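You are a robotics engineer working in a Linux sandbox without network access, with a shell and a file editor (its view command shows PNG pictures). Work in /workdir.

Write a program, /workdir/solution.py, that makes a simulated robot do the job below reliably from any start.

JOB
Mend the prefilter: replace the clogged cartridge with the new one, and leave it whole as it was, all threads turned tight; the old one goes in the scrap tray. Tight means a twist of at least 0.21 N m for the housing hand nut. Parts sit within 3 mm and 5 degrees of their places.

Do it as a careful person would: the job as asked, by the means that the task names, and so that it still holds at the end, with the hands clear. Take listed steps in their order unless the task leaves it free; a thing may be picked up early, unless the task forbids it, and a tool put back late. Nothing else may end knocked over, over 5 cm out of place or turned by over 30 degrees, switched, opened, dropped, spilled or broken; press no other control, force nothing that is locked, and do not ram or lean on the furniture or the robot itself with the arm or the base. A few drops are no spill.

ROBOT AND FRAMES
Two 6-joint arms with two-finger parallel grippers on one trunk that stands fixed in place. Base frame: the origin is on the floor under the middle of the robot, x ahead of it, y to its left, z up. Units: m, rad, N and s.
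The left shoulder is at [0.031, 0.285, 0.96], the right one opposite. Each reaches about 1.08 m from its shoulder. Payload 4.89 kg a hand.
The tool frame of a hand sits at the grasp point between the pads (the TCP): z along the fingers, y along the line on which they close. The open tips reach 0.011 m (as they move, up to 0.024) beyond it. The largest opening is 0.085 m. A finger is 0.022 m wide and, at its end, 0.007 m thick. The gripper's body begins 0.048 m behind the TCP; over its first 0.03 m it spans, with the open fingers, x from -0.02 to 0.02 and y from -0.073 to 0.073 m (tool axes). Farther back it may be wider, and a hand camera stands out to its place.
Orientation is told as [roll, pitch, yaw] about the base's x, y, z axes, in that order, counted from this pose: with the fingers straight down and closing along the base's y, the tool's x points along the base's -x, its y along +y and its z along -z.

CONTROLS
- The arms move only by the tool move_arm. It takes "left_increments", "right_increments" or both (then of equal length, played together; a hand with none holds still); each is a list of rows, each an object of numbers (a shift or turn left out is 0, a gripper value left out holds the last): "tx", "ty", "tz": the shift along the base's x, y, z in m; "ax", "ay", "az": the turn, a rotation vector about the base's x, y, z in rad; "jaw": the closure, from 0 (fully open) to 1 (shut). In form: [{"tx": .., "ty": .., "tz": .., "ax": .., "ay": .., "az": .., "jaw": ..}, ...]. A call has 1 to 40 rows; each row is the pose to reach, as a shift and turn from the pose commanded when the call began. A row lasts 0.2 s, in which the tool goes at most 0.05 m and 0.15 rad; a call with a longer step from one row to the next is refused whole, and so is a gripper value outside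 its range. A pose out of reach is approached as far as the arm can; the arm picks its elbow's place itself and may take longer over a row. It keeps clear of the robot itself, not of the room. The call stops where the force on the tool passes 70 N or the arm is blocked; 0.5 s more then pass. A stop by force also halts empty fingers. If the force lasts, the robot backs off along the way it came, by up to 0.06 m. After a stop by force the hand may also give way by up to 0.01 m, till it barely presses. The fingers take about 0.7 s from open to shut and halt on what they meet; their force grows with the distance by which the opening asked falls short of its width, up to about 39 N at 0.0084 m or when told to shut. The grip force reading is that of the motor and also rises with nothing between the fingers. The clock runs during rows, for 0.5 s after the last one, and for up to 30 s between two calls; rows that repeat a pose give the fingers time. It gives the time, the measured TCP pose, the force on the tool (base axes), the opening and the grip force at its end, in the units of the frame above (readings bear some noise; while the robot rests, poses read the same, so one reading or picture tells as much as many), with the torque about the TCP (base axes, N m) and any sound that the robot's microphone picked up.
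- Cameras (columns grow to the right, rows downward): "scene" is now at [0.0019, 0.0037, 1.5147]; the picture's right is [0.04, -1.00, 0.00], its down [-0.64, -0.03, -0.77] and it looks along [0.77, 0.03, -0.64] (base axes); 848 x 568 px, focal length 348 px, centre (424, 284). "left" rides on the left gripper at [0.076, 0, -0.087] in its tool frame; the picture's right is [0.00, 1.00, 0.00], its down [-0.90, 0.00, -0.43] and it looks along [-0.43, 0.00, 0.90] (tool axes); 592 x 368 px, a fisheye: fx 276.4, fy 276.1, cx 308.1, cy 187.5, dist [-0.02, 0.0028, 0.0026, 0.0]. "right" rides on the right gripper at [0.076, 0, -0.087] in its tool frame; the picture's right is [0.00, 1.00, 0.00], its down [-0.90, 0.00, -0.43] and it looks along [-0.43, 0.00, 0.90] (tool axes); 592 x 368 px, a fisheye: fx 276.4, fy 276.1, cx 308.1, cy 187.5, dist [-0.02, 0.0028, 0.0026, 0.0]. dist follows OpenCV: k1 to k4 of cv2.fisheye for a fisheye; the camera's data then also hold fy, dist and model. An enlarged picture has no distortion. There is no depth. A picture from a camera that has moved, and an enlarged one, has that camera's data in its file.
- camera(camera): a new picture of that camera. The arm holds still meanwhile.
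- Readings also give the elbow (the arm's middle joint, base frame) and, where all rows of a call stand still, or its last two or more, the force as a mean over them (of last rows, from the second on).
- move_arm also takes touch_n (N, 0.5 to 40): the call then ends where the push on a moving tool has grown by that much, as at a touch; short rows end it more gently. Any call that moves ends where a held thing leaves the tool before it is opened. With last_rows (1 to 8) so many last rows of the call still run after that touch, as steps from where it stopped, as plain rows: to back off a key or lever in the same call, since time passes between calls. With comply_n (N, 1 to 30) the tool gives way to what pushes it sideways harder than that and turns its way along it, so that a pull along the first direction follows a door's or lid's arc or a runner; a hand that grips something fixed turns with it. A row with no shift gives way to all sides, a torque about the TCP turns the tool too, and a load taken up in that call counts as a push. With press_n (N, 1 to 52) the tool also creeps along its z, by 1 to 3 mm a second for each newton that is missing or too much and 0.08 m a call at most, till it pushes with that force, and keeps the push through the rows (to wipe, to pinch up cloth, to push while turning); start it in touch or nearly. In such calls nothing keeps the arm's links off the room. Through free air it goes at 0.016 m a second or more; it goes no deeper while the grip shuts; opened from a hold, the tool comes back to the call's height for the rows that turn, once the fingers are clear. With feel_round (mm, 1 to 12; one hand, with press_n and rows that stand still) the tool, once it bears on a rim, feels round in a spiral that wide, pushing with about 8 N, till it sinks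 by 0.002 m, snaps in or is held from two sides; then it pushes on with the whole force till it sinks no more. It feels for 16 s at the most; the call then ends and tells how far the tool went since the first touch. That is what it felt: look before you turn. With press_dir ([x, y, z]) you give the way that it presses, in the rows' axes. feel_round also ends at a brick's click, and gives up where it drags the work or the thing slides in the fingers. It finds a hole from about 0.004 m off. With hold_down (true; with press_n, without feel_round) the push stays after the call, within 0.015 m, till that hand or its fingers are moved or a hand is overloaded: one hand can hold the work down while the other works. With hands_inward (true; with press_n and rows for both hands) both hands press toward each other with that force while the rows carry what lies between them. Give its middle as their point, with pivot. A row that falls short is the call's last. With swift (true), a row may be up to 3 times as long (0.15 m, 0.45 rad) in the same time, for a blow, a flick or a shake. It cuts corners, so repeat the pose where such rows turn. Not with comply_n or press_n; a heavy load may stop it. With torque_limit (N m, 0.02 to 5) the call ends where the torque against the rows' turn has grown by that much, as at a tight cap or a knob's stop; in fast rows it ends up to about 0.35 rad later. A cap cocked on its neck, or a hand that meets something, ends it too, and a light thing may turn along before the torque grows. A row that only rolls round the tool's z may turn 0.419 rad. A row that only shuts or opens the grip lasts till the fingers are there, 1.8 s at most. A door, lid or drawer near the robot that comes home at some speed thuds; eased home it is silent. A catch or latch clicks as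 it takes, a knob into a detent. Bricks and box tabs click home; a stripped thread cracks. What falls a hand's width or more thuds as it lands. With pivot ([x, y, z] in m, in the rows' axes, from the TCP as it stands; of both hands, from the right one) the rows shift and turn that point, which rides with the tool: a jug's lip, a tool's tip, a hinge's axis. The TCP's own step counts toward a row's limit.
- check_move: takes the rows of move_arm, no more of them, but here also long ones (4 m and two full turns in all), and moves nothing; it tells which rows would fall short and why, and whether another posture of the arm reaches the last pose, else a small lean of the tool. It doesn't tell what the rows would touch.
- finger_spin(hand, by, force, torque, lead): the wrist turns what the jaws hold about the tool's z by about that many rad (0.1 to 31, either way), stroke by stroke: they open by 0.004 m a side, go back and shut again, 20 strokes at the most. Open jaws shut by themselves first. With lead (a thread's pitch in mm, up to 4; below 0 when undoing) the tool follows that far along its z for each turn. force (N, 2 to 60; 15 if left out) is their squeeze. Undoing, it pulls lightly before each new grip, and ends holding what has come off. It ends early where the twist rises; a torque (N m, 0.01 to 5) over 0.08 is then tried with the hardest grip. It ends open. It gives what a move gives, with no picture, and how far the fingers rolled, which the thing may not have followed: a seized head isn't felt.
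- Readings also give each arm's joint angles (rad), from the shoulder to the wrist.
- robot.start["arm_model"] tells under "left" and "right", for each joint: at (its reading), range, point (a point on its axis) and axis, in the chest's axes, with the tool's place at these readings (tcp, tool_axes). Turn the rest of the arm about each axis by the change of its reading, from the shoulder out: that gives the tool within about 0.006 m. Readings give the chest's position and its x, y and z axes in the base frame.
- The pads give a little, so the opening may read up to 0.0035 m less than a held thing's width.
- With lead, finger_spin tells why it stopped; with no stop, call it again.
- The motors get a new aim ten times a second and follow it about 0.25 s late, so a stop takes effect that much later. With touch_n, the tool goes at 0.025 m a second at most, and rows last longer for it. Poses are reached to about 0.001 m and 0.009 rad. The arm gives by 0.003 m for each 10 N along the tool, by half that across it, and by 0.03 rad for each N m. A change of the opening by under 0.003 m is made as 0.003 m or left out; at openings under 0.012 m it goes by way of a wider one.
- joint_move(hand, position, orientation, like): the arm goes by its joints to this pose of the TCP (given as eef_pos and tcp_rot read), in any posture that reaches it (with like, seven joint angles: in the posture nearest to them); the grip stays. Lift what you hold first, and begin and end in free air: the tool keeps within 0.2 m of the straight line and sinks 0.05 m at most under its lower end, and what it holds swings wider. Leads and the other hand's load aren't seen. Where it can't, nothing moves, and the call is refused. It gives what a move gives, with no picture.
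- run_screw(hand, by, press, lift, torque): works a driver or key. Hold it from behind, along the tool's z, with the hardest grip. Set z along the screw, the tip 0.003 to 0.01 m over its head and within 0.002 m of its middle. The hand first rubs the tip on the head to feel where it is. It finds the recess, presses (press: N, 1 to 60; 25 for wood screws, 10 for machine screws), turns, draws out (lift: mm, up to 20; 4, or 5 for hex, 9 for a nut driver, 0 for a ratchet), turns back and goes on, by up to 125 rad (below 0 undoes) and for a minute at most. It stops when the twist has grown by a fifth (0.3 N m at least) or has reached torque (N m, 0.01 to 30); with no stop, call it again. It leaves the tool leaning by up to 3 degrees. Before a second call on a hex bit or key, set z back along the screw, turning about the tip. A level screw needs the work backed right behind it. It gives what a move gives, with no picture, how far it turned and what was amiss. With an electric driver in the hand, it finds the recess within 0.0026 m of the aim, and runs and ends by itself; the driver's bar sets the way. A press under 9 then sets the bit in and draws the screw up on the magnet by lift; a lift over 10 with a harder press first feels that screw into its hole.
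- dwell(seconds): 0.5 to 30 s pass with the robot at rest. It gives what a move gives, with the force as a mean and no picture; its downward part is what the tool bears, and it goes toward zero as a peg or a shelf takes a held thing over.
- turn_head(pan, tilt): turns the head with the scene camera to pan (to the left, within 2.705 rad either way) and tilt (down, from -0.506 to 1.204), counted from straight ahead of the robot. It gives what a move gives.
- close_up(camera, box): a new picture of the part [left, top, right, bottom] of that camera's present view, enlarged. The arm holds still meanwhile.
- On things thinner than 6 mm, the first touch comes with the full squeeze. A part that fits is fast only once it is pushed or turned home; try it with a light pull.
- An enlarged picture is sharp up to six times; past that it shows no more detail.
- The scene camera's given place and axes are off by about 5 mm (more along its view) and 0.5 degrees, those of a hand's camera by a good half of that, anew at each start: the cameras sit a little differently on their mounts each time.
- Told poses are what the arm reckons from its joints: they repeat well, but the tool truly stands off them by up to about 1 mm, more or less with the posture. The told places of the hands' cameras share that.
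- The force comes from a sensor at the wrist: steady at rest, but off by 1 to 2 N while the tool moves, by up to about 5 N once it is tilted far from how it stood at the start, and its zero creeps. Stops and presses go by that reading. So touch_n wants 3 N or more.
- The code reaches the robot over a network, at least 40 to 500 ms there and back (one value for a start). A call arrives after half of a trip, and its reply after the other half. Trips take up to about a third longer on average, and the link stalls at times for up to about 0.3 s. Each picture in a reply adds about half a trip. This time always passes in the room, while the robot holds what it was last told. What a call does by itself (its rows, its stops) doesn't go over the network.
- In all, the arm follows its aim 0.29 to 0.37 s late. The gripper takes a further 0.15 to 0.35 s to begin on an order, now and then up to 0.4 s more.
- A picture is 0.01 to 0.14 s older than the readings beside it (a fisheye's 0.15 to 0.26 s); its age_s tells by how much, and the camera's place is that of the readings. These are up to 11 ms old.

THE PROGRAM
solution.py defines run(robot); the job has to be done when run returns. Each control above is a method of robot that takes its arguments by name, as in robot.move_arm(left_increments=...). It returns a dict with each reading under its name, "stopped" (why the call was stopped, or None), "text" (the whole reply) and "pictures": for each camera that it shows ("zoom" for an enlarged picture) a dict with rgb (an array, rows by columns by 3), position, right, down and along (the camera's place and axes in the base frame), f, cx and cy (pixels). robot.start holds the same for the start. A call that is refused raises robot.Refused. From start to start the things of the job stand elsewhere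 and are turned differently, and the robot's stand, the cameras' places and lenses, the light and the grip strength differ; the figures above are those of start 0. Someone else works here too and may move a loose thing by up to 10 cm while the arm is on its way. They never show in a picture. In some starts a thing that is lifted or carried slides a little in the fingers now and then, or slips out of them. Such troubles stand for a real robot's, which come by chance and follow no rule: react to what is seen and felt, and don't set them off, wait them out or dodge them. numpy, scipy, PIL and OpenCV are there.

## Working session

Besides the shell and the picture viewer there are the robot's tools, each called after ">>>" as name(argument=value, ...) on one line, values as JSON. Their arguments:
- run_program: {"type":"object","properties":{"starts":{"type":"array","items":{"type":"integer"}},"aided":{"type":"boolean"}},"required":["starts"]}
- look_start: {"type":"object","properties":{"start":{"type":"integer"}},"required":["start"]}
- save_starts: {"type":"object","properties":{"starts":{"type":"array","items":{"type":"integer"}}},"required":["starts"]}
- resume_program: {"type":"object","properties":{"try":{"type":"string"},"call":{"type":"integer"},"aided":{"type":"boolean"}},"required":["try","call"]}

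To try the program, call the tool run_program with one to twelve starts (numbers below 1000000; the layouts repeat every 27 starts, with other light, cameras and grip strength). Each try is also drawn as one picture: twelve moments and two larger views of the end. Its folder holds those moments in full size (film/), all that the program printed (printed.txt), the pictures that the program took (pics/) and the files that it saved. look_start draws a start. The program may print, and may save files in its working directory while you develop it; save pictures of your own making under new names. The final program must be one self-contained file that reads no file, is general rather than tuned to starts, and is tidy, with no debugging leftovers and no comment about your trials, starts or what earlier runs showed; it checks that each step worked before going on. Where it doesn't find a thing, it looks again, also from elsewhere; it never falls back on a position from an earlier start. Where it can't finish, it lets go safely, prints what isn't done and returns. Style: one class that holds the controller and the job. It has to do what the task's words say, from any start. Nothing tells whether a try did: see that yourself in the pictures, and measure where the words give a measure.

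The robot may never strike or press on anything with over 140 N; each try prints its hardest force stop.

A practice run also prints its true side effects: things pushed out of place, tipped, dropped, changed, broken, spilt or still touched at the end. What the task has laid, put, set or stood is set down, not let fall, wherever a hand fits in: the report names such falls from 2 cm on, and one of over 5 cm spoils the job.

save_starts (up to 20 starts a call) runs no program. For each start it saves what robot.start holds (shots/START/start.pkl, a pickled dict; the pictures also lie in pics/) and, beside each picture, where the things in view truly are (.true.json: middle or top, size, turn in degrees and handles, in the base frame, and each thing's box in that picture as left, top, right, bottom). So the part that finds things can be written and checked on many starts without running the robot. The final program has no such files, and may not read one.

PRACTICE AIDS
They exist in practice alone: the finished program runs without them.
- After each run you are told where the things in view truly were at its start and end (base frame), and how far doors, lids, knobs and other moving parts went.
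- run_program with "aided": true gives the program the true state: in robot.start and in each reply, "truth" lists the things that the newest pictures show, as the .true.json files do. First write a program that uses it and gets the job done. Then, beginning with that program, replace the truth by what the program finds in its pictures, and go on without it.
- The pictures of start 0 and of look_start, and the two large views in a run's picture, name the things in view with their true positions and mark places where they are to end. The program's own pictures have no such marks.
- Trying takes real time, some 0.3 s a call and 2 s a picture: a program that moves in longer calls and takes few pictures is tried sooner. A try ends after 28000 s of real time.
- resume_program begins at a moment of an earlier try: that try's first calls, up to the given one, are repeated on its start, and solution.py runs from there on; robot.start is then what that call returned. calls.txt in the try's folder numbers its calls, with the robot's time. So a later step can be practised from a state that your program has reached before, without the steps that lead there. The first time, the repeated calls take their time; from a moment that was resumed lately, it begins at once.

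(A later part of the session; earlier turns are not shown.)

View /workdir/start0/pics/000_scene.png

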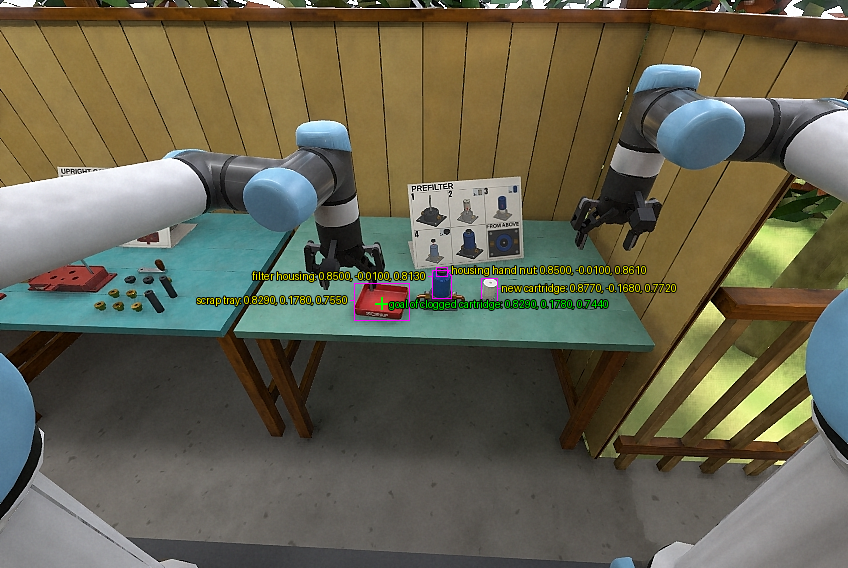

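```bash
cd /workdir && for r in 005 006 007 009; do echo "== $r"; sed -n '/^def run/,$p' runs/${r}_start7/solution.py; cut -c1-330 runs/${r}_start7/printed.txt | head -70; done
```

```text
== 005
def run(robot):
    x = X(robot); h = "right"
    c = np.array(x.truth["housing hand nut"]["centre"])
    x.go(h, c + [0, 0, 0.10], ori())
    x.go(h, c + [0, 0, 0.0165], ori(), jaw=0.45)
    A = 2.0
    mv = lambda rows, tag, **kw: x.show(tag, x.take(robot.move_arm(**{h + "_increments": rows}, **kw)), h)
    mv(rows_turn(-A, 0), "back")
    for i in range(16):
        x.go(h, None, None, jaw=1, hold=0, tag="shut")
        mv(rows_turn(2 * A, 2 * A / 2 / np.pi * 0.00125), "turn")
        mv([{"tz": 0.002}] * 3, "pull")
        f = x.last[h + "_contact_force"]
        x.take(robot.camera(camera=h)); x.tr("nut")
        if abs(f[2]) < 1.5 and i > 4: break
        mv([{"tz": -0.002}], "unpull")
        x.go(h, None, None, jaw=0.48, hold=0, tag="open")
        mv(rows_turn(-2 * A, 0), "back")
    x.go(h, x.pose(h)[0] + [0, 0, 0.03], None)
    x.take(robot.camera(camera=h)); x.tr("nut")
go t 2.7 p [0.7501, -0.0601, 0.961] r [0.0, 0.0, 0.0] F [-0.2, -0.8, -0.3] T [0.1, -0.03, 0.01] w 0.0853 0.0 stop None ["right joints allow a turn about the tool's z of: [2.618, -3.316]"]
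go t 4.2 p [0.75, -0.0597, 0.8773] r [0.0, 0.0, 0.0] F [-0.3, 0.0, -0.6] T [-0.01, -0.03, 0.01] w 0.0472 0.0 stop None ["right joints allow a turn about the tool's z of: [2.618, -3.316]"]
back t 6.1 p [0.7501, -0.0597, 0.8775] r [-0.002, 0.0, -1.998] F [-1.4, 0.3, -0.3] T [-0.05, -0.19, 0.01] w 0.0472 0.0 stop None ["right joints allow a turn about the tool's z of: [0.698, -5.236]"]
shut t 7.6 p [0.7501, -0.0597, 0.8776] r [0.0, 0.0, -1.997] F [0.8, -0.5, 0.0] T [0.31, 0.23, 0.01] w 0.0295 43.0 stop None ["right joints allow a turn about the tool's z of: [0.698, -5.236]"]
turn t 10.5 p [0.7501, -0.06, 0.8784] r [-0.002, -0.002, 1.997] F [0.4, -0.1, -0.1] T [0.02, 0.01, 0.0] w 0.0295 42.6 stop None ["right joints allow a turn about the tool's z of: [4.712, -1.222]"]
pull t 11.8 p [0.7501, -0.0599, 0.8784] r [-0.002, 0.0, 1.997] F [-0.2, 0.1, -5.2] T [-0.02, -0.02, 0.05] w 0.0295 42.9 stop None ["right joints allow a turn about the tool's z of: [4.712, -1.222]"]
     {'name': 'housing hand nut', 'centre': [0.75, -0.06, 0.862], 'size': [0.032, 0.032, 0.019], 'yaw': 139.0, 'tilt': 0, 'foot_top_z': [0.853, 0.872]}
unpull t 12.8 p [0.7501, -0.0599, 0.8784] r [-0.002, 0.0, 1.997] F [-1.1, -0.4, -0.2] T [0.02, -0.04, 0.06] w 0.0295 42.4 stop None ["right joints allow a turn about the tool's z of: [4.712, -1.222]"]
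open t 14.1 p [0.7501, -0.0599, 0.8784] r [-0.002, 0.0, 1.997] F [0.2, -0.4, -0.3] T [0.04, 0.04, 0.02] w 0.0444 0.0 stop None ["right joints allow a turn about the tool's z of: [4.712, -1.222]"]
back t 17.0 p [0.7502, -0.0601, 0.8781] r [0.002, -0.002, -2.004] F [0.0, 0.0, 0.2] T [0.0, 0.01, 0.01] w 0.0444 0.1 stop None ["right joints allow a turn about the tool's z of: [0.698, -5.236]"]
shut t 18.9 p [0.75, -0.0598, 0.8783] r [0.0, -0.002, -2.002] F [0.1, -0.4, 0.3] T [0.08, 0.05, 0.02] w 0.0304 43.1 stop None ["right joints allow a turn about the tool's z of: [0.698, -5.236]"]
turn t 21.9 p [0.7499, -0.0597, 0.879] r [0.0, 0.002, 2.002] F [-1.3, -0.9, -0.3] T [0.08, -0.09, 0.01] w 0.0295 42.9 stop None ["right joints allow a turn about the tool's z of: [4.712, -1.222]"]
pull t 23.2 p [0.7499, -0.0597, 0.879] r [0.0, 0.002, 2.002] F [-0.5, -0.5, -6.6] T [0.09, -0.1, 0.04] w 0.0295 42.8 stop None ["right joints allow a turn about the tool's z of: [4.712, -1.222]"]
     {'name': 'housing hand nut', 'centre': [0.75, -0.06, 0.863], 'size': [0.032, 0.032, 0.019], 'yaw': 4.0, 'tilt': 0, 'foot_top_z': [0.854, 0.873]}
unpull t 24.2 p [0.7499, -0.0597, 0.879] r [0.0, 0.002, 2.002] F [-0.9, -0.8, -0.9] T [0.11, -0.04, 0.03] w 0.0295 43.2 stop None ["right joints allow a turn about the tool's z of: [4.712, -1.222]"]
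open t 25.5 p [0.7499, -0.0597, 0.879] r [0.0, 0.002, 2.002] F [-0.4, -0.5, -1.1] T [0.08, -0.04, 0.01] w 0.0444 0.0 stop None ["right joints allow a turn about the tool's z of: [4.712, -1.222]"]
back t 28.4 p [0.75, -0.0596, 0.879] r [-0.004, 0.002, -1.999] F [-0.4, 0.4, -1.2] T [-0.06, -0.05, 0.0] w 0.0444 0.0 stop None ["right joints allow a turn about the tool's z of: [0.698, -5.236]"]
shut t 30.5 p [0.7501, -0.0597, 0.8791] r [-0.004, 0.002, -1.999] F [0.0, 0.0, -0.5] T [-0.07, -0.07, 0.02] w 0.0304 43.0 stop None ["right joints allow a turn about the tool's z of: [0.698, -5.236]"]
turn t 33.4 p [0.75, -0.06, 0.8799] r [-0.005, 0.002, 2.002] F [-0.2, 0.2, -0.4] T [-0.02, -0.11, -0.01] w 0.0304 42.5 stop None ["right joints allow a turn about the tool's z of: [4.712, -1.222]"]
pull t 34.7 p [0.75, -0.06, 0.8799] r [-0.007, 0.002, 2.002] F [-1.1, -0.3, -5.9] T [0.05, -0.2, 0.03] w 0.0304 42.5 stop None ["right joints allow a turn about the tool's z of: [4.712, -1.222]"]
     {'name': 'housing hand nut', 'centre': [0.75, -0.06, 0.864], 'size': [0.032, 0.032, 0.019], 'yaw': -127.0, 'tilt': 0, 'foot_top_z': [0.854, 0.873]}
unpull t 35.7 p [0.75, -0.06, 0.8799] r [-0.009, 0.002, 2.002] F [-1.8, -0.4, -0.7] T [0.0, -0.17, 0.03] w 0.0304 43.1 stop None ["right joints allow a turn about the tool's z of: [4.712, -1.222]"]
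open t 37.0 p [0.7501, -0.06, 0.8799] r [0.0, 0.0, 2.002] F [-0.2, 0.2, -0.9] T [-0.03, -0.02, 0.0] w 0.044 0.0 stop None ["right joints allow a turn about the tool's z of: [4.712, -1.222]"]
back t 39.9 p [0.7502, -0.0599, 0.8798] r [-0.004, -0.002, -2.004] F [0.0, -0.1, 0.0] T [0.01, 0.03, 0.01] w 0.044 0.0 stop None ["right joints allow a turn about the tool's z of: [0.698, -5.236]"]
shut t 42.0 p [0.7501, -0.0599, 0.88] r [-0.004, -0.002, -2.004] F [-0.5, 0.4, 0.2] T [0.0, 0.04, 0.0] w 0.0308 42.6 stop None ["right joints allow a turn about the tool's z of: [0.698, -5.236]"]
turn t 44.9 p [0.75, -0.0599, 0.8807] r [-0.003, -0.002, 1.999] F [-0.8, 0.3, 0.7] T [-0.03, -0.12, -0.03] w 0.0308 42.4 stop None ["right joints allow a turn about the tool's z of: [4.712, -1.222]"]
pull t 46.2 p [0.75, -0.0599, 0.8807] r [-0.003, -0.002, 1.999] F [-0.6, 0.3, -4.8] T [-0.02, -0.1, 0.0] w 0.0308 43.3 stop None ["right joints allow a turn about the tool's z of: [4.712, -1.222]"]
     {'name': 'housing hand nut', 'centre': [0.75, -0.06, 0.865], 'size': [0.032, 0.032, 0.019], 'yaw': 101.0, 'tilt': 0, 'foot_top_z': [0.855, 0.874]}
unpull t 47.2 p [0.75, -0.0599, 0.8807] r [-0.003, -0.002, 1.999] F [-1.5, -0.2, 0.4] T [0.0, -0.08, 0.0] w 0.0308 42.5 stop None ["right joints allow a turn about the tool's z of: [4.712, -1.222]"]
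open t 48.5 p [0.75, -0.0599, 0.8807] r [-0.003, -0.002, 1.999] F [-0.8, 0.2, 0.4] T [-0.03, -0.11, -0.01] w 0.0444 0.0 stop None ["right joints allow a turn about the tool's z of: [4.712, -1.222]"]
back t 51.4 p [0.75, -0.06, 0.8805] r [0.002, 0.0, -2.004] F [0.1, 0.1, 0.1] T [-0.03, 0.01, 0.01] w 0.0444 0.0 stop None ["right joints allow a turn about the tool's z of: [0.698, -5.236]"]
shut t 53.5 p [0.75, -0.0599, 0.8806] r [0.0, 0.0, -2.004] F [-0.7, 0.3, 0.1] T [0.0, -0.02, 0.0] w 0.0316 42.7 stop None ["right joints allow a turn about the tool's z of: [0.698, -5.236]"]
turn t 56.4 p [0.7499, -0.0599, 0.8815] r [0.0, -0.002, 2.0] F [-0.8, 0.0, 0.2] T [0.01, -0.09, -0.02] w 0.0316 42.0 stop None ["right joints allow a turn about the tool's z of: [4.712, -1.222]"]
pull t 57.7 p [0.7499, -0.0599, 0.8815] r [0.0, -0.002, 2.0] F [-0.7, -0.1, -5.5] T [0.03, -0.13, 0.0] w 0.0316 42.4 stop None ["right joints allow a turn about the tool's z of: [4.712, -1.222]"]
     {'name': 'housing hand nut', 'centre': [0.75, -0.06, 0.865], 'size': [0.032, 0.032, 0.019], 'yaw': -29.0, 'tilt': 0, 'foot_top_z': [0.856, 0.875]}
unpull t 58.7 p [0.7499, -0.0599, 0.8815] r [0.0, -0.002, 2.0] F [-1.7, -0.4, 0.0] T [0.03, -0.11, 0.0] w 0.0316 42.9 stop None ["right joints allow a turn about the tool's z of: [4.712, -1.222]"]
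open t 60.0 p [0.7499, -0.0599, 0.8815] r [0.0, -0.002, 2.0] F [-0.8, -0.5, -0.1] T [0.06, -0.11, -0.01] w 0.044 0.0 stop None ["right joints allow a turn about the tool's z of: [4.712, -1.222]"]
back t 62.9 p [0.7499, -0.0599, 0.8814] r [-0.002, -0.001, -1.998] F [-0.1, -1.0, 0.0] T [0.14, -0.01, 0.0] w 0.044 0.1 stop None ["right joints allow a turn about the tool's z of: [0.698, -5.236]"]
shut t 64.2 p [0.75, -0.0599, 0.8815] r [-0.002, -0.001, -1.998] F [0.3, -1.3, 0.4] T [0.16, 0.01, 0.0] w 0.0316 42.5 stop None ["right joints allow a turn about the tool's z of: [0.698, -5.236]"]
turn t 67.1 p [0.75, -0.0598, 0.8823] r [-0.002, -0.004, 2.0] F [0.0, -0.2, -0.6] T [0.04, -0.01, -0.03] w 0.0316 42.7 stop None ["right joints allow a turn about the tool's z of: [4.712, -1.222]"]
pull t 68.4 p [0.75, -0.0597, 0.8823] r [-0.002, -0.004, 1.998] F [-0.2, 0.1, -6.0] T [0.02, -0.03, -0.02] w 0.0316 42.6 stop None ["right joints allow a turn about the tool's z of: [4.712, -1.222]"]
     {'name': 'housing hand nut', 'centre': [0.75, -0.06, 0.866], 'size': [0.032, 0.032, 0.019], 'yaw': -160.0, 'tilt': 0, 'foot_top_z': [0.857, 0.876]}
unpull t 69.4 p [0.75, -0.0597, 0.8823] r [-0.002, -0.004, 1.998] F [-1.2, -0.6, -0.6] T [0.03, -0.02, -0.01] w 0.0316 42.6 stop None ["right joints allow a turn about the tool's z of: [4.712, -1.222]"]
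open t 70.7 p [0.75, -0.0598, 0.8823] r [-0.002, -0.004, 1.998] F [-0.3, -0.3, -0.7] T [0.04, -0.02, -0.01] w 0.0444 0.0 stop None ["right joints allow a turn about the tool's z of: [4.712, -1.222]"]
back t 73.6 p [0.75, -0.06, 0.8821] r [0.0, 0.0, -2.003] F [-0.4, 0.5, 0.1] T [-0.08, -0.05, 0.01] w 0.0444 0.0 stop None ["right joints allow a turn about the tool's z of: [0.698, -5.236]"]
shut t 75.1 p [0.7499, -0.0599, 0.8823] r [-0.002, 0.002, -2.002] F [-0.9, 0.8, 0.2] T [-0.06, 0.0, -0.02] w 0.0316 43.6 stop None ["right joints allow a turn about the tool's z of: [0.698, -5.236]"]
turn t 78.0 p [0.75, -0.0595, 0.8831] r [-0.002, 0.0, 1.998] F [-0.6, 0.1, 0.3] T [-0.01, -0.02, -0.01] w 0.0316 42.8 stop None ["right joints allow a turn about the tool's z of: [4.712, -1.222]"]
pull t 79.2 p [0.75, -0.0595, 0.8831] r [-0.002, 0.0, 1.997] F [0.0, 0.0, -5.3] T [0.03, 0.01, 0.01] w 0.0316 43.3 stop None ["right joints allow a turn about the tool's z of: [4.712, -1.222]"]
     {'name': 'housing hand nut', 'centre': [0.75, -0.06, 0.867], 'size': [0.032, 0.032, 0.019], 'yaw': 69.0, 'tilt': 0, 'foot_top_z': [0.858, 0.877]}
unpull t 80.2 p [0.75, -0.0595, 0.8831] r [-0.002, 0.0, 1.997] F [-0.7, -0.2, 0.1] T [-0.01, 0.02, 0.01] w 0.0316 42.6 stop None ["right joints allow a turn about the tool's z of: [4.712, -1.222]"]
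open t 81.5 p [0.75, -0.0595, 0.8831] r [-0.002, 0.0, 1.997] F [0.0, 0.0, 0.0] T [0.0, 0.0, 0.01] w 0.0444 0.1 stop None ["right joints allow a turn about the tool's z of: [4.712, -1.222]"]
back t 84.4 p [0.7501, -0.0597, 0.8828] r [0.002, 0.0, -2.002] F [-0.1, -0.4, 0.0] T [0.06, -0.01, 0.0] w 0.0444 0.1 stop None ["right joints allow a turn about the tool's z of: [0.698, -5.236]"]
shut t 86.8 p [0.7501, -0.0597, 0.883] r [0.002, 0.0, -2.0] F [0.1, -0.5, 1.0] T [0.02, -0.09, 0.0] w 0.0316 43.1 stop None ["right joints allow a turn about the tool's z of: [0.698, -5.236]"]
turn t 89.7 p [0.7501, -0.0598, 0.8839] r [0.002, -0.002, 1.997] F [0.3, 0.4, 0.0] T [-0.06, 0.03, -0.01] w 0.0316 43.0 stop None ["right joints allow a turn about the tool's z of: [4.712, -1.222]"]
pull t 91.0 p [0.7501, -0.0598, 0.8839] r [0.002, -0.002, 1.997] F [0.3, 0.4, -5.5] T [-0.04, 0.03, 0.01] w 0.0316 43.3 stop None ["right joints allow a turn about the tool's z of: [4.712, -1.222]"]
     {'name': 'housing hand nut', 'centre': [0.75, -0.06, 0.868], 'size': [0.032, 0.032, 0.019], 'yaw': -62.0, 'tilt': 0, 'foot_top_z': [0.858, 0.877]}
unpull t 91.9 p [0.7501, -0.0598, 0.8839] r [0.002, -0.002, 1.997] F [-0.5, 0.3, -0.3] T [-0.07, 0.06, 0.01] w 0.0316 42.7 stop None ["right joints allow a turn about the tool's z of: [4.712, -1.222]"]
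open t 93.2 p [0.7501, -0.0598, 0.8839] r [0.002, -0.002, 1.997] F [0.3, 0.4, -0.1] T [-0.06, 0.06, 0.01] w 0.0444 0.0 stop None ["right joints allow a turn about the tool's z of: [4.712, -1.222]"]
back t 96.1 p [0.7501, -0.0599, 0.8838] r [0.0, -0.002, -2.0] F [-0.3, -0.2, -0.2] T [0.03, -0.04, 0.0] w 0.0444 0.1 stop None ["right joints allow a turn about the tool's z of: [0.698, -5.236]"]
shut t 97.4 p [0.75, -0.0598, 0.8839] r [-0.002, -0.002, -2.0] F [-0.8, 0.2, 0.0] T [0.0, -0.03, 0.01] w 0.0316 43.0 stop None ["right joints allow a turn about the tool's z of: [0.698, -5.236]"]
turn t 100.3 p [0.7501, -0.0597, 0.8845] r [-0.002, -0.003, 2.0] F [-0.7, -0.3, -0.8] T [0.06, -0.09, -0.02] w 0.0316 42.6 stop None ["right joints allow a turn about the tool's z of: [4.712, -1.222]"]
pull t 101.6 p [0.7501, -0.0597, 0.8846] r [0.0, -0.003, 1.998] F [-0.6, -0.2, -6.4] T [0.05, -0.08, 0.0] w 0.0316 42.5 stop None ["right joints allow a turn about the tool's z of: [4.712, -1.222]"]
     {'name': 'housing hand nut', 'centre': [0.75, -0.06, 0.869], 'size': [0.032, 0.032, 0.019], 'yaw': 167.0, 'tilt': 0, 'foot_top_z': [0.859, 0.878]}
unpull t 102.6 p [0.7501, -0.0597, 0.8845] r [-0.002, -0.003, 1.998] F [-1.4, -0.4, -1.0] T [0.01, -0.06, 0.0] w 0.0316 43.4 stop None ["right joints allow a turn about the tool's z of: [4.712, -1.222]"]
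open t 103.9 p [0.7501, -0.0597, 0.8846] r [-0.002, -0.003, 1.998] F [-0.6, -0.4, -0.9] T [0.06, -0.06, 0.0] w 0.044 0.1 stop None ["right joints allow a turn about the tool's z of: [4.712, -1.222]"]
back t 106.8 p [0.75, -0.0596, 0.8842] r [-0.002, 0.0, -1.997] F [-0.2, -0.4, -0.2] T [0.06, -0.02, 0.01] w 0.044 0.1 stop None ["right joints allow a turn about the tool's z of: [0.698, -5.236]"]
shut t 108.3 p [0.7501, -0.0597, 0.8844] r [-0.002, 0.0, -1.998] F [-0.2, -0.2, 0.3] T [0.01, -0.06, 0.0] w 0.0312 43.2 stop None ["right joints allow a turn about the tool's z of: [0.698, -5.236]"]
turn t 111.2 p [0.7499, -0.0599, 0.8855] r [0.0, -0.002, 2.001] F [-1.2, -0.5, -0.4] T [0.06, -0.16, -0.01] w 0.0312 42.7 stop None ["right joints allow a turn about the tool's z of: [4.712, -1.222]"]
pull t 112.5 p [0.7498, -0.0598, 0.8871] r [0.0, -0.002, 1.999] F [-0.9, -0.6, -0.8] T [0.07, -0.12, -0.01] w 0.0312 42.8 stop None ["right joints allow a turn about the tool's z of: [4.712, -1.222]"]
     {'name': 'housing hand nut', 'centre': [0.75, -0.06, 0.871], 'size': [0.032, 0.032, 0.019], 'yaw': 36.0, 'tilt': 0, 'foot_top_z': [0.862, 0.881]}
== 006
def run(robot):
    x = X(robot); h = "right"
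    x.scene = x.take(robot.camera(camera="scene"))["pictures"]["scene"]
    F = np.array([0.75, -0.06, 0])
    zoom_scene(x, F + [0, 0, 0.86])
    x.go(h, [0.66, -0.15, 0.917], ori())
    x.go(h, [0.66, -0.15, 0.775], ori())
    x.go(h, [0.66, -0.15, 0.76], ori(), touch_n=3)
    x.go(h, None, None, jaw=0.3, hold=0)
    x.go(h, [0.66, -0.15, 0.81], ori())
    x.take(robot.close_up(camera=h, box=[200, 120, 420, 330])); x.tr("nut")
    R = ori(0.3, 0.52)
    x.go(h, [0.66, -0.15, 0.92], ori(), jaw=0)
    x.go(h, F + [0, 0, 0.91], R)
    x.take(robot.camera(camera=h))
    x.go(h, F + [0, 0, 0.835], R)
    x.take(robot.close_up(camera=h, box=[150, 60, 470, 368]))
    x.go(h, None, None, jaw=1, hold=0)
< truncated lines 111-167 >
...8, 0.06] w 0.0412 42.0 stop None []
go t 158.7 p [0.7499, -0.0603, 0.9458] r [0.002, -0.515, 0.3] F [0.4, -1.5, -1.3] T [0.15, 0.04, 0.05] w 0.0412 41.6 stop None []
     {'name': 'new cartridge', 'centre': [0.768, -0.201, 0.772], 'size': [0.044, 0.042, 0.064], 'yaw': -41.0, 'tilt': 0, 'foot_top_z': [0.74, 0.804]}
     {'name': 'filter housing', 'centre': [0.67, -0.271, 0.779], 'size': [0.058, 0.057, 0.078], 'yaw': -90.0, 'tilt': 0, 'foot_top_z': [0.74, 0.818]}
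     {'name': 'housing hand nut', 'centre': [0.661, -0.151, 0.749], 'size': [0.032, 0.032, 0.019], 'yaw': -70.0, 'tilt': 0, 'foot_top_z': [0.74, 0.759]}
     {'name': 'clogged cartridge', 'centre': [0.75, -0.06, 0.926], 'size': [0.044, 0.042, 0.064], 'yaw': -91.0, 'tilt': 0, 'foot_top_z': [0.894, 0.959]}
     {'name': 'new cartridge', 'centre': [0.768, -0.201, 0.772], 'size': [0.044, 0.042, 0.064], 'yaw': -41.0, 'tilt': 0, 'foot_top_z': [0.74, 0.804]}
     {'name': 'filter housing', 'centre': [0.67, -0.271, 0.779], 'size': [0.058, 0.057, 0.078], 'yaw': -90.0, 'tilt': 0, 'foot_top_z': [0.74, 0.818]}
     {'name': 'housing hand nut', 'centre': [0.661, -0.151, 0.749], 'size': [0.032, 0.032, 0.019], 'yaw': -70.0, 'tilt': 0, 'foot_top_z': [0.74, 0.759]}
     {'name': 'scrap tray inside', 'top': [0.743, 0.18, 0.744], 'size': [0.12, 0.14], 'yaw': -32.0}
     {'name': 'scrap tray', 'centre': [0.743, 0.18, 0.755], 'size': [0.15, 0.13, 0.03], 'yaw': -122.0, 'tilt': 0, 'foot_top_z': [0.74, 0.77]}
     {'name': 'leaflet', 'centre': [1.058, 0.087, 0.873], 'size': [0.42, 0.193, 0.265], 'yaw': -94.0, 'tilt': 0, 'foot_top_z': [0.74, 1.005]}
     {'name': 'clogged cartridge', 'centre': [0.75, -0.06, 0.926], 'size': [0.044, 0.042, 0.064], 'yaw': -91.0, 'tilt': 0, 'foot_top_z': [0.894, 0.959]}
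== 007
def run(robot):
    x = X(robot); h = "right"
    F = np.array([0.7502, -0.0602, 0])
    R = ori(0.3, 0.52)
    u = np.array([np.cos(0.3), np.sin(0.3), 0])
    x.go(h, F + [0, 0, 0.875], R, step=0.02)
    for off in (0.001, 0.002, 0.003):
        x.go(h, F + u * off + [0, 0, 0.872], R, tag="over %g" % off)
        rep = x.go(h, F + u * off + [0, 0, 0.845], R, touch_n=6, tag="down")
        if rep["stopped"]:
            rep = x.take(robot.move_arm(right_increments=[{}] * 3, press_n=8, feel_round=4, press_dir=[0, 0, -1]))
            x.show("feel", rep, h)
            x.take(robot.camera(camera=h)); x.tr("clog")
    p = x.pose(h)[0]
    rep = x.go(h, [p[0], p[1], 0.815], R, touch_n=15, tag="seat")
    x.take(robot.camera(camera=h)); x.tr("clog")
go t 160.6 p [0.7492, -0.06, 0.8742] r [-0.002, -0.522, 0.302] F [1.0, -1.8, -1.6] T [0.21, 0.1, 0.11] w 0.0412 41.8 stop  []
over 0.001 t 161.7 p [0.7517, -0.0601, 0.8724] r [-0.002, -0.522, 0.302] F [0.6, -1.8, -1.4] T [0.19, 0.09, 0.11] w 0.0412 42.4 stop  []
down t 163.3 p [0.7516, -0.0595, 0.8598] r [-0.002, -0.52, 0.293] F [-1.5, -2.7, -1.6] T [0.36, -0.13, 0.14] w 0.0412 42.8 stop stopped in row 1 (right hand): the force on the tool changed by as muc []
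feel t 183.4 p [0.7508, -0.0596, 0.8249] r [0.0, -0.524, 0.296] F [-2.5, -5.3, 6.8] T [0.28, -0.03, 0.14] w 0.0412 42.3 stop  ['the right tool went since the first touch: [-0.0002, 0.0001, -0.0002]']
     {'name': 'clogged cartridge', 'centre': [0.75, -0.06, 0.806], 'size': [0.044, 0.042, 0.064], 'yaw': -91.0, 'tilt': 0, 'foot_top_z': [0.774, 0.838]}
over 0.002 t 184.8 p [0.752, -0.0583, 0.8675] r [0.0, -0.515, 0.305] F [0.3, -2.4, -2.0] T [0.28, -0.01, 0.1] w 0.0412 43.2 stop  []
down t 186.2 p [0.7512, -0.0595, 0.8589] r [0.0, -0.515, 0.307] F [-3.9, -2.8, -2.2] T [0.3, -0.09, 0.1] w 0.0412 42.5 stop stopped in row 1 (right hand): the force on the tool changed by as muc []
feel t 191.4 p [0.7508, -0.0595, 0.825] r [0.0, -0.522, 0.298] F [0.4, -2.5, 0.0] T [0.29, 0.07, 0.16] w 0.0412 42.6 stop stopped in row 3 (right hand): it sank and bears again, or is held fro ['the right tool went since the first touch: [-0.0005, 0.0001, -0.0191]']
     {'name': 'clogged cartridge', 'centre': [0.75, -0.06, 0.806], 'size': [0.044, 0.042, 0.064], 'yaw': -91.0, 'tilt': 0, 'foot_top_z': [0.774, 0.838]}
over 0.003 t 192.8 p [0.7534, -0.0594, 0.8719] r [0.0, -0.522, 0.298] F [0.4, -1.2, -2.5] T [0.14, -0.04, 0.02] w 0.0412 42.5 stop  []
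down t 194.3 p [0.7529, -0.0588, 0.8606] r [0.0, -0.52, 0.298] F [-1.1, -1.8, -1.4] T [0.23, -0.01, 0.09] w 0.0412 41.9 stop stopped in row 1 (right hand): the force on the tool changed by as muc []
feel t 199.3 p [0.7508, -0.0597, 0.8251] r [0.0, -0.524, 0.298] F [0.2, -2.6, -0.9] T [0.28, 0.01, 0.14] w 0.0412 42.3 stop stopped in row 3 (right hand): it sank and bears again, or is held fro ['the right tool went since the first touch: [-0.0016, -0.0008, -0.0352]']
     {'name': 'clogged cartridge', 'centre': [0.75, -0.06, 0.806], 'size': [0.044, 0.042, 0.064], 'yaw': -91.0, 'tilt': 0, 'foot_top_z': [0.774, 0.838]}
seat t 200.7 p [0.7508, -0.0597, 0.8251] r [0.0, -0.525, 0.298] F [0.4, -1.9, 0.4] T [0.22, 0.02, 0.11] w 0.0412 42.3 stop stopped in row 2 (right hand): the force on the tool changed by as muc []
     {'name': 'clogged cartridge', 'centre': [0.75, -0.06, 0.806], 'size': [0.044, 0.042, 0.064], 'yaw': -91.0, 'tilt': 0, 'foot_top_z': [0.774, 0.838]}
== 009
def run(robot):
    x = X(robot); h = "right"
    mv = lambda rows, tag, **kw: (lambda rep: (x.show(tag, rep, h), rep)[1])(x.take(robot.move_arm(**{h + "_increments": rows}, **kw)))
    F = np.array([0.7502, -0.0602, 0])
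    R = ori(0.3, 0.52)
    u = np.array([np.cos(0.3), np.sin(0.3), 0])
    x.go(h, None, None, jaw=0, hold=0)
    x.go(h, F + [0, 0, 0.91], R)
    R = ori(0.3, 0.35)
    H = np.array([0.67, -0.271, 0])
    x.go(h, H + [0, 0, 0.91], R)
    for k in range(3):
        x.go(h, H + [0, 0, 0.86], R)
        x.take(robot.close_up(camera=h, box=[150, 0, 470, 368])); x.tr("filter hous")
        H2 = np.array(x.truth["filter housing"]["centre"]) * [1, 1, 0]
        if np.linalg.norm(H2 - H) < 0.003: break
        H = H2
    x.go(h, H + [0, 0, 0.812], R, touch_n=5)
    x.go(h, None, None, jaw=1, hold=0)
    x.go(h, H + [0, 0, 0.955], R)
    x.go(h, F + [0, 0, 0.955], R)
    x.take(robot.close_up(camera=h, box=[150, 0, 470, 368])); x.tr("filter hous")
    x.go(h, F + u * 0.002 + [0, 0, 0.875], R, step=0.02, tag="over")
    rep = x.go(h, F + u * 0.002 + [0, 0, 0.84], R, touch_n=6, tag="down")
    if rep["stopped"]:
        rep = mv([{}] * 3, "feel", press_n=8, feel_round=4, press_dir=[0, 0, -1])
    x.take(robot.camera(camera=h)); x.tr("filter hous")
    x.go(h, None, None, jaw=0, hold=0)
    x.go(h, F + [0, 0, 0.91], R)
    N = np.array([0.6605, -0.1507, 0])
    x.go(h, N + [0, 0, 0.91], ori(), jaw=0.4)
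    x.go(h, N + [0, 0, 0.80], ori())
    x.take(robot.close_up(camera=h, box=[200, 120, 420, 330])); x.tr("nut")
    x.go(h, N + [0, 0, 0.765], ori(), touch_n=5)
    x.go(h, None, None, jaw=1, hold=0)
    x.go(h, N + [0, 0, 0.91], ori())
    x.go(h, F + [0, 0, 0.91], ori())
    mv(rows_turn(2.8, 0), "back")
    x.go(h, F + [0, 0, 0.897], None)
    x.go(h, F + [0, 0, 0.88], None, touch_n=4)
    x.take(robot.camera(camera=h)); x.tr("nut")
    A = 5.4; dz = -A / 2 / np.pi * 0.00125
    for i in range(10):
        rep = mv(rows_turn(-A, dz - (0.001 if i == 0 else 0)), "turn", torque_limit=0.1)
        if rep["stopped"]: break
        x.go(h, None, None, jaw=0.48, hold=0, tag="open")
        mv(rows_turn(A, 0.001 if i == 0 else 0), "back")
        x.go(h, None, None, jaw=1, hold=0, tag="shut")
    x.take(robot.camera(camera=h)); x.tr("nut")
go t 202.4 p [0.7508, -0.0599, 0.8252] r [0.0, -0.525, 0.299] F [0.8, -1.9, -0.4] T [0.22, 0.08, 0.11] w 0.0853 0.2 stop  []
go t 203.9 p [0.7505, -0.0601, 0.9098] r [0.002, -0.52, 0.296] F [0.1, -1.9, -1.1] T [0.23, -0.06, 0.07] w 0.0853 0.0 stop  []
go t 206.0 p [0.6699, -0.2708, 0.9101] r [-0.002, -0.349, 0.304] F [0.8, -1.0, 0.4] T [0.11, 0.15, 0.03] w 0.0853 0.1 stop  []
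go t 207.3 p [0.67, -0.271, 0.8594] r [-0.003, -0.349, 0.304] F [0.4, -1.8, 0.0] T [0.21, 0.07, 0.07] w 0.0853 0.0 stop  []
     {'name': 'filter housing', 'centre': [0.623, -0.213, 0.779], 'size': [0.058, 0.057, 0.078], 'yaw': -90.0, 'tilt': 0, 'foot_top_z': [0.74, 0.818]}
go t 208.7 p [0.6226, -0.2137, 0.8607] r [0.002, -0.353, 0.295] F [-0.1, -1.3, -0.3] T [0.15, -0.01, 0.03] w 0.0853 0.2 stop  []
     {'name': 'filter housing', 'centre': [0.623, -0.213, 0.779], 'size': [0.058, 0.057, 0.078], 'yaw': -90.0, 'tilt': 0, 'foot_top_z': [0.74, 0.818]}
go t 211.7 p [0.623, -0.2126, 0.8119] r [0.004, -0.351, 0.303] F [0.2, -1.5, 0.3] T [0.18, 0.05, 0.06] w 0.0853 0.1 stop  []
go t 214.0 p [0.623, -0.2124, 0.812] r [0.0, -0.353, 0.303] F [0.1, -1.2, 3.0] T [0.12, 0.03, 0.06] w 0.0573 42.4 stop  []
go t 215.7 p [0.6231, -0.2135, 0.955] r [0.004, -0.347, 0.295] F [0.4, -2.1, -0.7] T [0.27, 0.06, 0.06] w 0.0573 42.6 stop  []
go t 217.6 p [0.7502, -0.0599, 0.9546] r [0.0, -0.349, 0.303] F [0.1, -1.8, -0.3] T [0.21, 0.03, 0.07] w 0.0573 43.0 stop  []
     {'name': 'filter housing', 'centre': [0.75, -0.06, 0.922], 'size': [0.058, 0.057, 0.078], 'yaw': -90.0, 'tilt': 0, 'foot_top_z': [0.883, 0.961]}
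over t 219.4 p [0.7525, -0.0595, 0.8747] r [0.0, -0.349, 0.303] F [-0.3, -1.9, -1.1] T [0.23, -0.06, 0.07] w 0.0568 40.4 stop  []
down t 220.9 p [0.7516, -0.0598, 0.8638] r [0.0, -0.349, 0.302] F [-3.2, -1.5, 0.3] T [0.18, -0.09, 0.05] w 0.0568 40.3 stop stopped in row 1 (right hand): the force on the tool changed by as muc []
feel t 224.4 p [0.7503, -0.0599, 0.846] r [-0.002, -0.349, 0.302] F [-0.3, -2.2, 0.9] T [0.24, -0.01, 0.07] w 0.0568 40.1 stop stopped in row 3 (right hand): it sank and bears again, or is held fro ['the right tool went since the first touch: [-0.001, 0.0, -0.0177]']
     {'name': 'filter housing', 'centre': [0.751, -0.06, 0.813], 'size': [0.058, 0.057, 0.078], 'yaw': -87.0, 'tilt': 0, 'foot_top_z': [0.774, 0.852]}
go t 225.8 p [0.7503, -0.0599, 0.846] r [0.0, -0.349, 0.302] F [0.0, -2.0, -0.2] T [0.25, 0.0, 0.07] w 0.0853 0.0 stop  []
go t 227.1 p [0.7502, -0.0599, 0.9096] r [0.0, -0.349, 0.302] F [0.4, -1.3, -0.3] T [0.14, 0.05, 0.02] w 0.0853 0.1 stop  []
go t 229.0 p [0.6606, -0.1509, 0.9105] r [0.0, -0.005, -0.005] F [-0.1, -0.1, -0.3] T [0.0, 0.0, 0.0] w 0.0512 0.1 stop  []
go t 230.5 p [0.6606, -0.1509, 0.7996] r [-0.002, 0.002, 0.003] F [0.0, -0.4, 0.4] T [0.05, 0.01, 0.02] w 0.0512 0.1 stop  []
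     {'name': 'housing hand nut', 'centre': [0.661, -0.151, 0.749], 'size': [0.032, 0.032, 0.019], 'yaw': -70.0, 'tilt': 0, 'foot_top_z': [0.74, 0.759]}
go t 232.8 p [0.6609, -0.1508, 0.7651] r [-0.002, 0.002, 0.003] F [-0.7, -0.3, 0.9] T [0.04, -0.07, 0.01] w 0.0512 0.0 stop  []
go t 234.8 p [0.6609, -0.1508, 0.7653] r [-0.002, 0.002, 0.003] F [-0.5, -0.5, 0.9] T [0.04, -0.04, 0.02] w 0.0295 42.4 stop  []
go t 236.5 p [0.6602, -0.1503, 0.91] r [0.0, -0.002, -0.005] F [-0.4, 0.6, -0.4] T [-0.1, -0.06, 0.0] w 0.0295 42.8 stop  []
go t 238.2 p [0.7502, -0.06, 0.9096] r [0.005, 0.003, 0.003] F [-0.4, -0.8, -0.2] T [0.09, -0.05, 0.01] w 0.0295 43.0 stop  []
back t 240.4 p [0.7504, -0.0601, 0.9095] r [0.007, 0.002, 2.799] F [0.0, -0.6, 0.2] T [0.06, 0.01, 0.01] w 0.0295 42.6 stop  []
go t 241.5 p [0.7506, -0.0603, 0.8975] r [0.007, 0.002, 2.798] F [-0.3, -0.2, -0.1] T [0.01, -0.03, 0.03] w 0.0295 42.7 stop  []
go t 243.0 p [0.7499, -0.0598, 0.8847] r [0.002, 0.002, 2.798] F [0.7, -0.1, 0.2] T [0.04, 0.04, 0.01] w 0.0295 42.8 stop stopped in row 2 (right hand): the force on the tool changed by as muc []
     {'name': 'housing hand nut', 'centre': [0.75, -0.06, 0.869], 'size': [0.032, 0.032, 0.019], 'yaw': 91.0, 'tilt': 0, 'foot_top_z': [0.859, 0.878]}
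turn t 247.6 p [0.7498, -0.06, 0.8834] r [0.0, 0.002, -2.602] F [-0.7, -0.5, 3.4] T [0.07, -0.08, 0.05] w 0.0295 42.7 stop  []
open t 248.9 p [0.75, -0.0598, 0.8826] r [0.0, 0.002, -2.602] F [-0.7, -0.6, 0.9] T [0.06, -0.08, 0.02] w 0.0444 0.0 stop  []
back t 252.6 p [0.7502, -0.0599, 0.8837] r [0.005, -0.002, 2.794] F [0.2, -1.1, -0.3] T [0.14, 0.04, 0.02] w 0.0444 0.1 stop  []
shut t 254.1 p [0.7502, -0.0598, 0.8839] r [0.005, -0.002, 2.794] F [0.9, -0.8, 0.1] T [0.16, 0.1, 0.04] w 0.03 42.9 stop  []
turn t 257.8 p [0.7502, -0.0598, 0.8827] r [0.003, 0.0, -2.601] F [-0.7, -0.5, 0.1] T [0.04, -0.09, 0.05] w 0.03 42.9 stop  []
open t 259.3 p [0.7502, -0.0598, 0.8827] r [0.003, 0.0, -2.599] F [-0.7, -0.2, -0.2] T [0.0, -0.09, 0.02] w 0.0444 0.0 stop  []
back t 263.0 p [0.7502, -0.0598, 0.8825] r [0.002, 0.002, 2.798] F [-0.1, 0.2, -0.1] T [-0.04, 0.0, 0.02] w 0.0444 0.0 stop  []
shut t 265.1 p [0.7502, -0.0599, 0.8827] r [0.002, 0.002, 2.796] F [0.2, -0.4, 0.3] T [-0.03, 0.06, 0.03] w 0.0308 42.4 stop  []
turn t 270.0 p [0.75, -0.06, 0.8818] r [0.002, 0.002, -2.605] F [-0.5, -0.4, 0.0] T [0.04, -0.05, 0.04] w 0.0308 42.6 stop  []
open t 271.3 p [0.75, -0.06, 0.8818] r [0.002, 0.002, -2.604] F [-0.6, -0.4, -0.2] T [0.05, -0.07, 0.02] w 0.0444 0.1 stop  []
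back t 275.0 p [0.7501, -0.06, 0.8818] r [0.007, -0.002, 2.8] F [-0.7, -0.7, 0.5] T [0.08, -0.08, 0.01] w 0.0444 0.1 stop  []
shut t 276.5 p [0.7501, -0.06, 0.8819] r [0.007, -0.002, 2.8] F [-0.5, -0.6, 0.9] T [0.09, -0.07, 0.01] w 0.0316 42.6 stop  []
turn t 281.8 p [0.7503, -0.0599, 0.8806] r [0.007, 0.002, -2.604] F [-0.6, -1.1, -0.5] T [0.13, -0.07, 0.02] w 0.0316 42.8 stop  []
open t 283.1 p [0.7503, -0.0599, 0.8806] r [0.007, 0.002, -2.604] F [-0.6, -1.4, -0.6] T [0.18, -0.06, 0.02] w 0.044 0.0 stop  []
back t 286.8 p [0.7505, -0.0598, 0.8804] r [0.005, -0.002, 2.798] F [-0.3, -0.2, -0.9] T [0.02, -0.03, 0.02] w 0.044 0.1 stop  []
shut t 288.7 p [0.7505, -0.0599, 0.8806] r [0.005, -0.002, 2.798] F [-0.3, -0.8, -0.5] T [0.05, -0.01, 0.02] w 0.0316 42.7 stop  []
turn t 293.6 p [0.7502, -0.0597, 0.8795] r [0.005, 0.0, -2.604] F [0.0, -0.4, -0.9] T [0.04, -0.01, 0.0] w 0.0316 43.1 stop  []
open t 294.9 p [0.7502, -0.0598, 0.8795] r [0.005, 0.0, -2.604] F [-0.4, -0.6, -0.9] T [0.07, -0.05, 0.02] w 0.0444 0.1 stop  []
back t 298.6 p [0.7504, -0.0597, 0.8792] r [0.005, 0.0, 2.796] F [0.4, -0.9, -0.2] T [0.12, 0.08, 0.02] w 0.0444 0.1 stop  []
shut t 300.5 p [0.7503, -0.0599, 0.8794] r [0.005, 0.0, 2.794] F [0.2, -1.4, 0.0] T [0.11, 0.06, 0.02] w 0.0316 42.6 stop  []
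turn t 305.4 p [0.7502, -0.0596, 0.8785] r [0.007, 0.0, -2.606] F [0.0, -0.3, 0.2] T [0.0, -0.02, 0.02] w 0.0316 42.5 stop  []
open t 306.5 p [0.7502, -0.0596, 0.8785] r [0.007, 0.0, -2.606] F [-0.2, -0.1, -0.2] T [0.0, -0.02, 0.01] w 0.0444 0.1 stop  []
back t 310.2 p [0.7499, -0.0596, 0.8785] r [0.005, 0.0, 2.798] F [0.6, -0.7, 0.6] T [0.07, 0.11, 0.02] w 0.0444 0.0 stop  []
shut t 312.3 p [0.75, -0.0597, 0.8786] r [0.005, 0.0, 2.796] F [0.6, -1.3, 1.1] T [0.09, 0.09, 0.02] w 0.0316 42.6 stop  []
turn t 317.6 p [0.75, -0.06, 0.8774] r [0.004, 0.0, -2.475] F [-0.2, -0.4, 0.5] T [-0.27, -0.44, -0.1] w 0.0312 42.9 stop stopped in row 15 (right hand): the torque grew by the amount asked; t []
     {'name': 'housing hand nut', 'centre': [0.75, -0.06, 0.861], 'size': [0.032, 0.032, 0.019], 'yaw': 96.0, 'tilt': 0, 'foot_top_z': [0.852, 0.871]}
```

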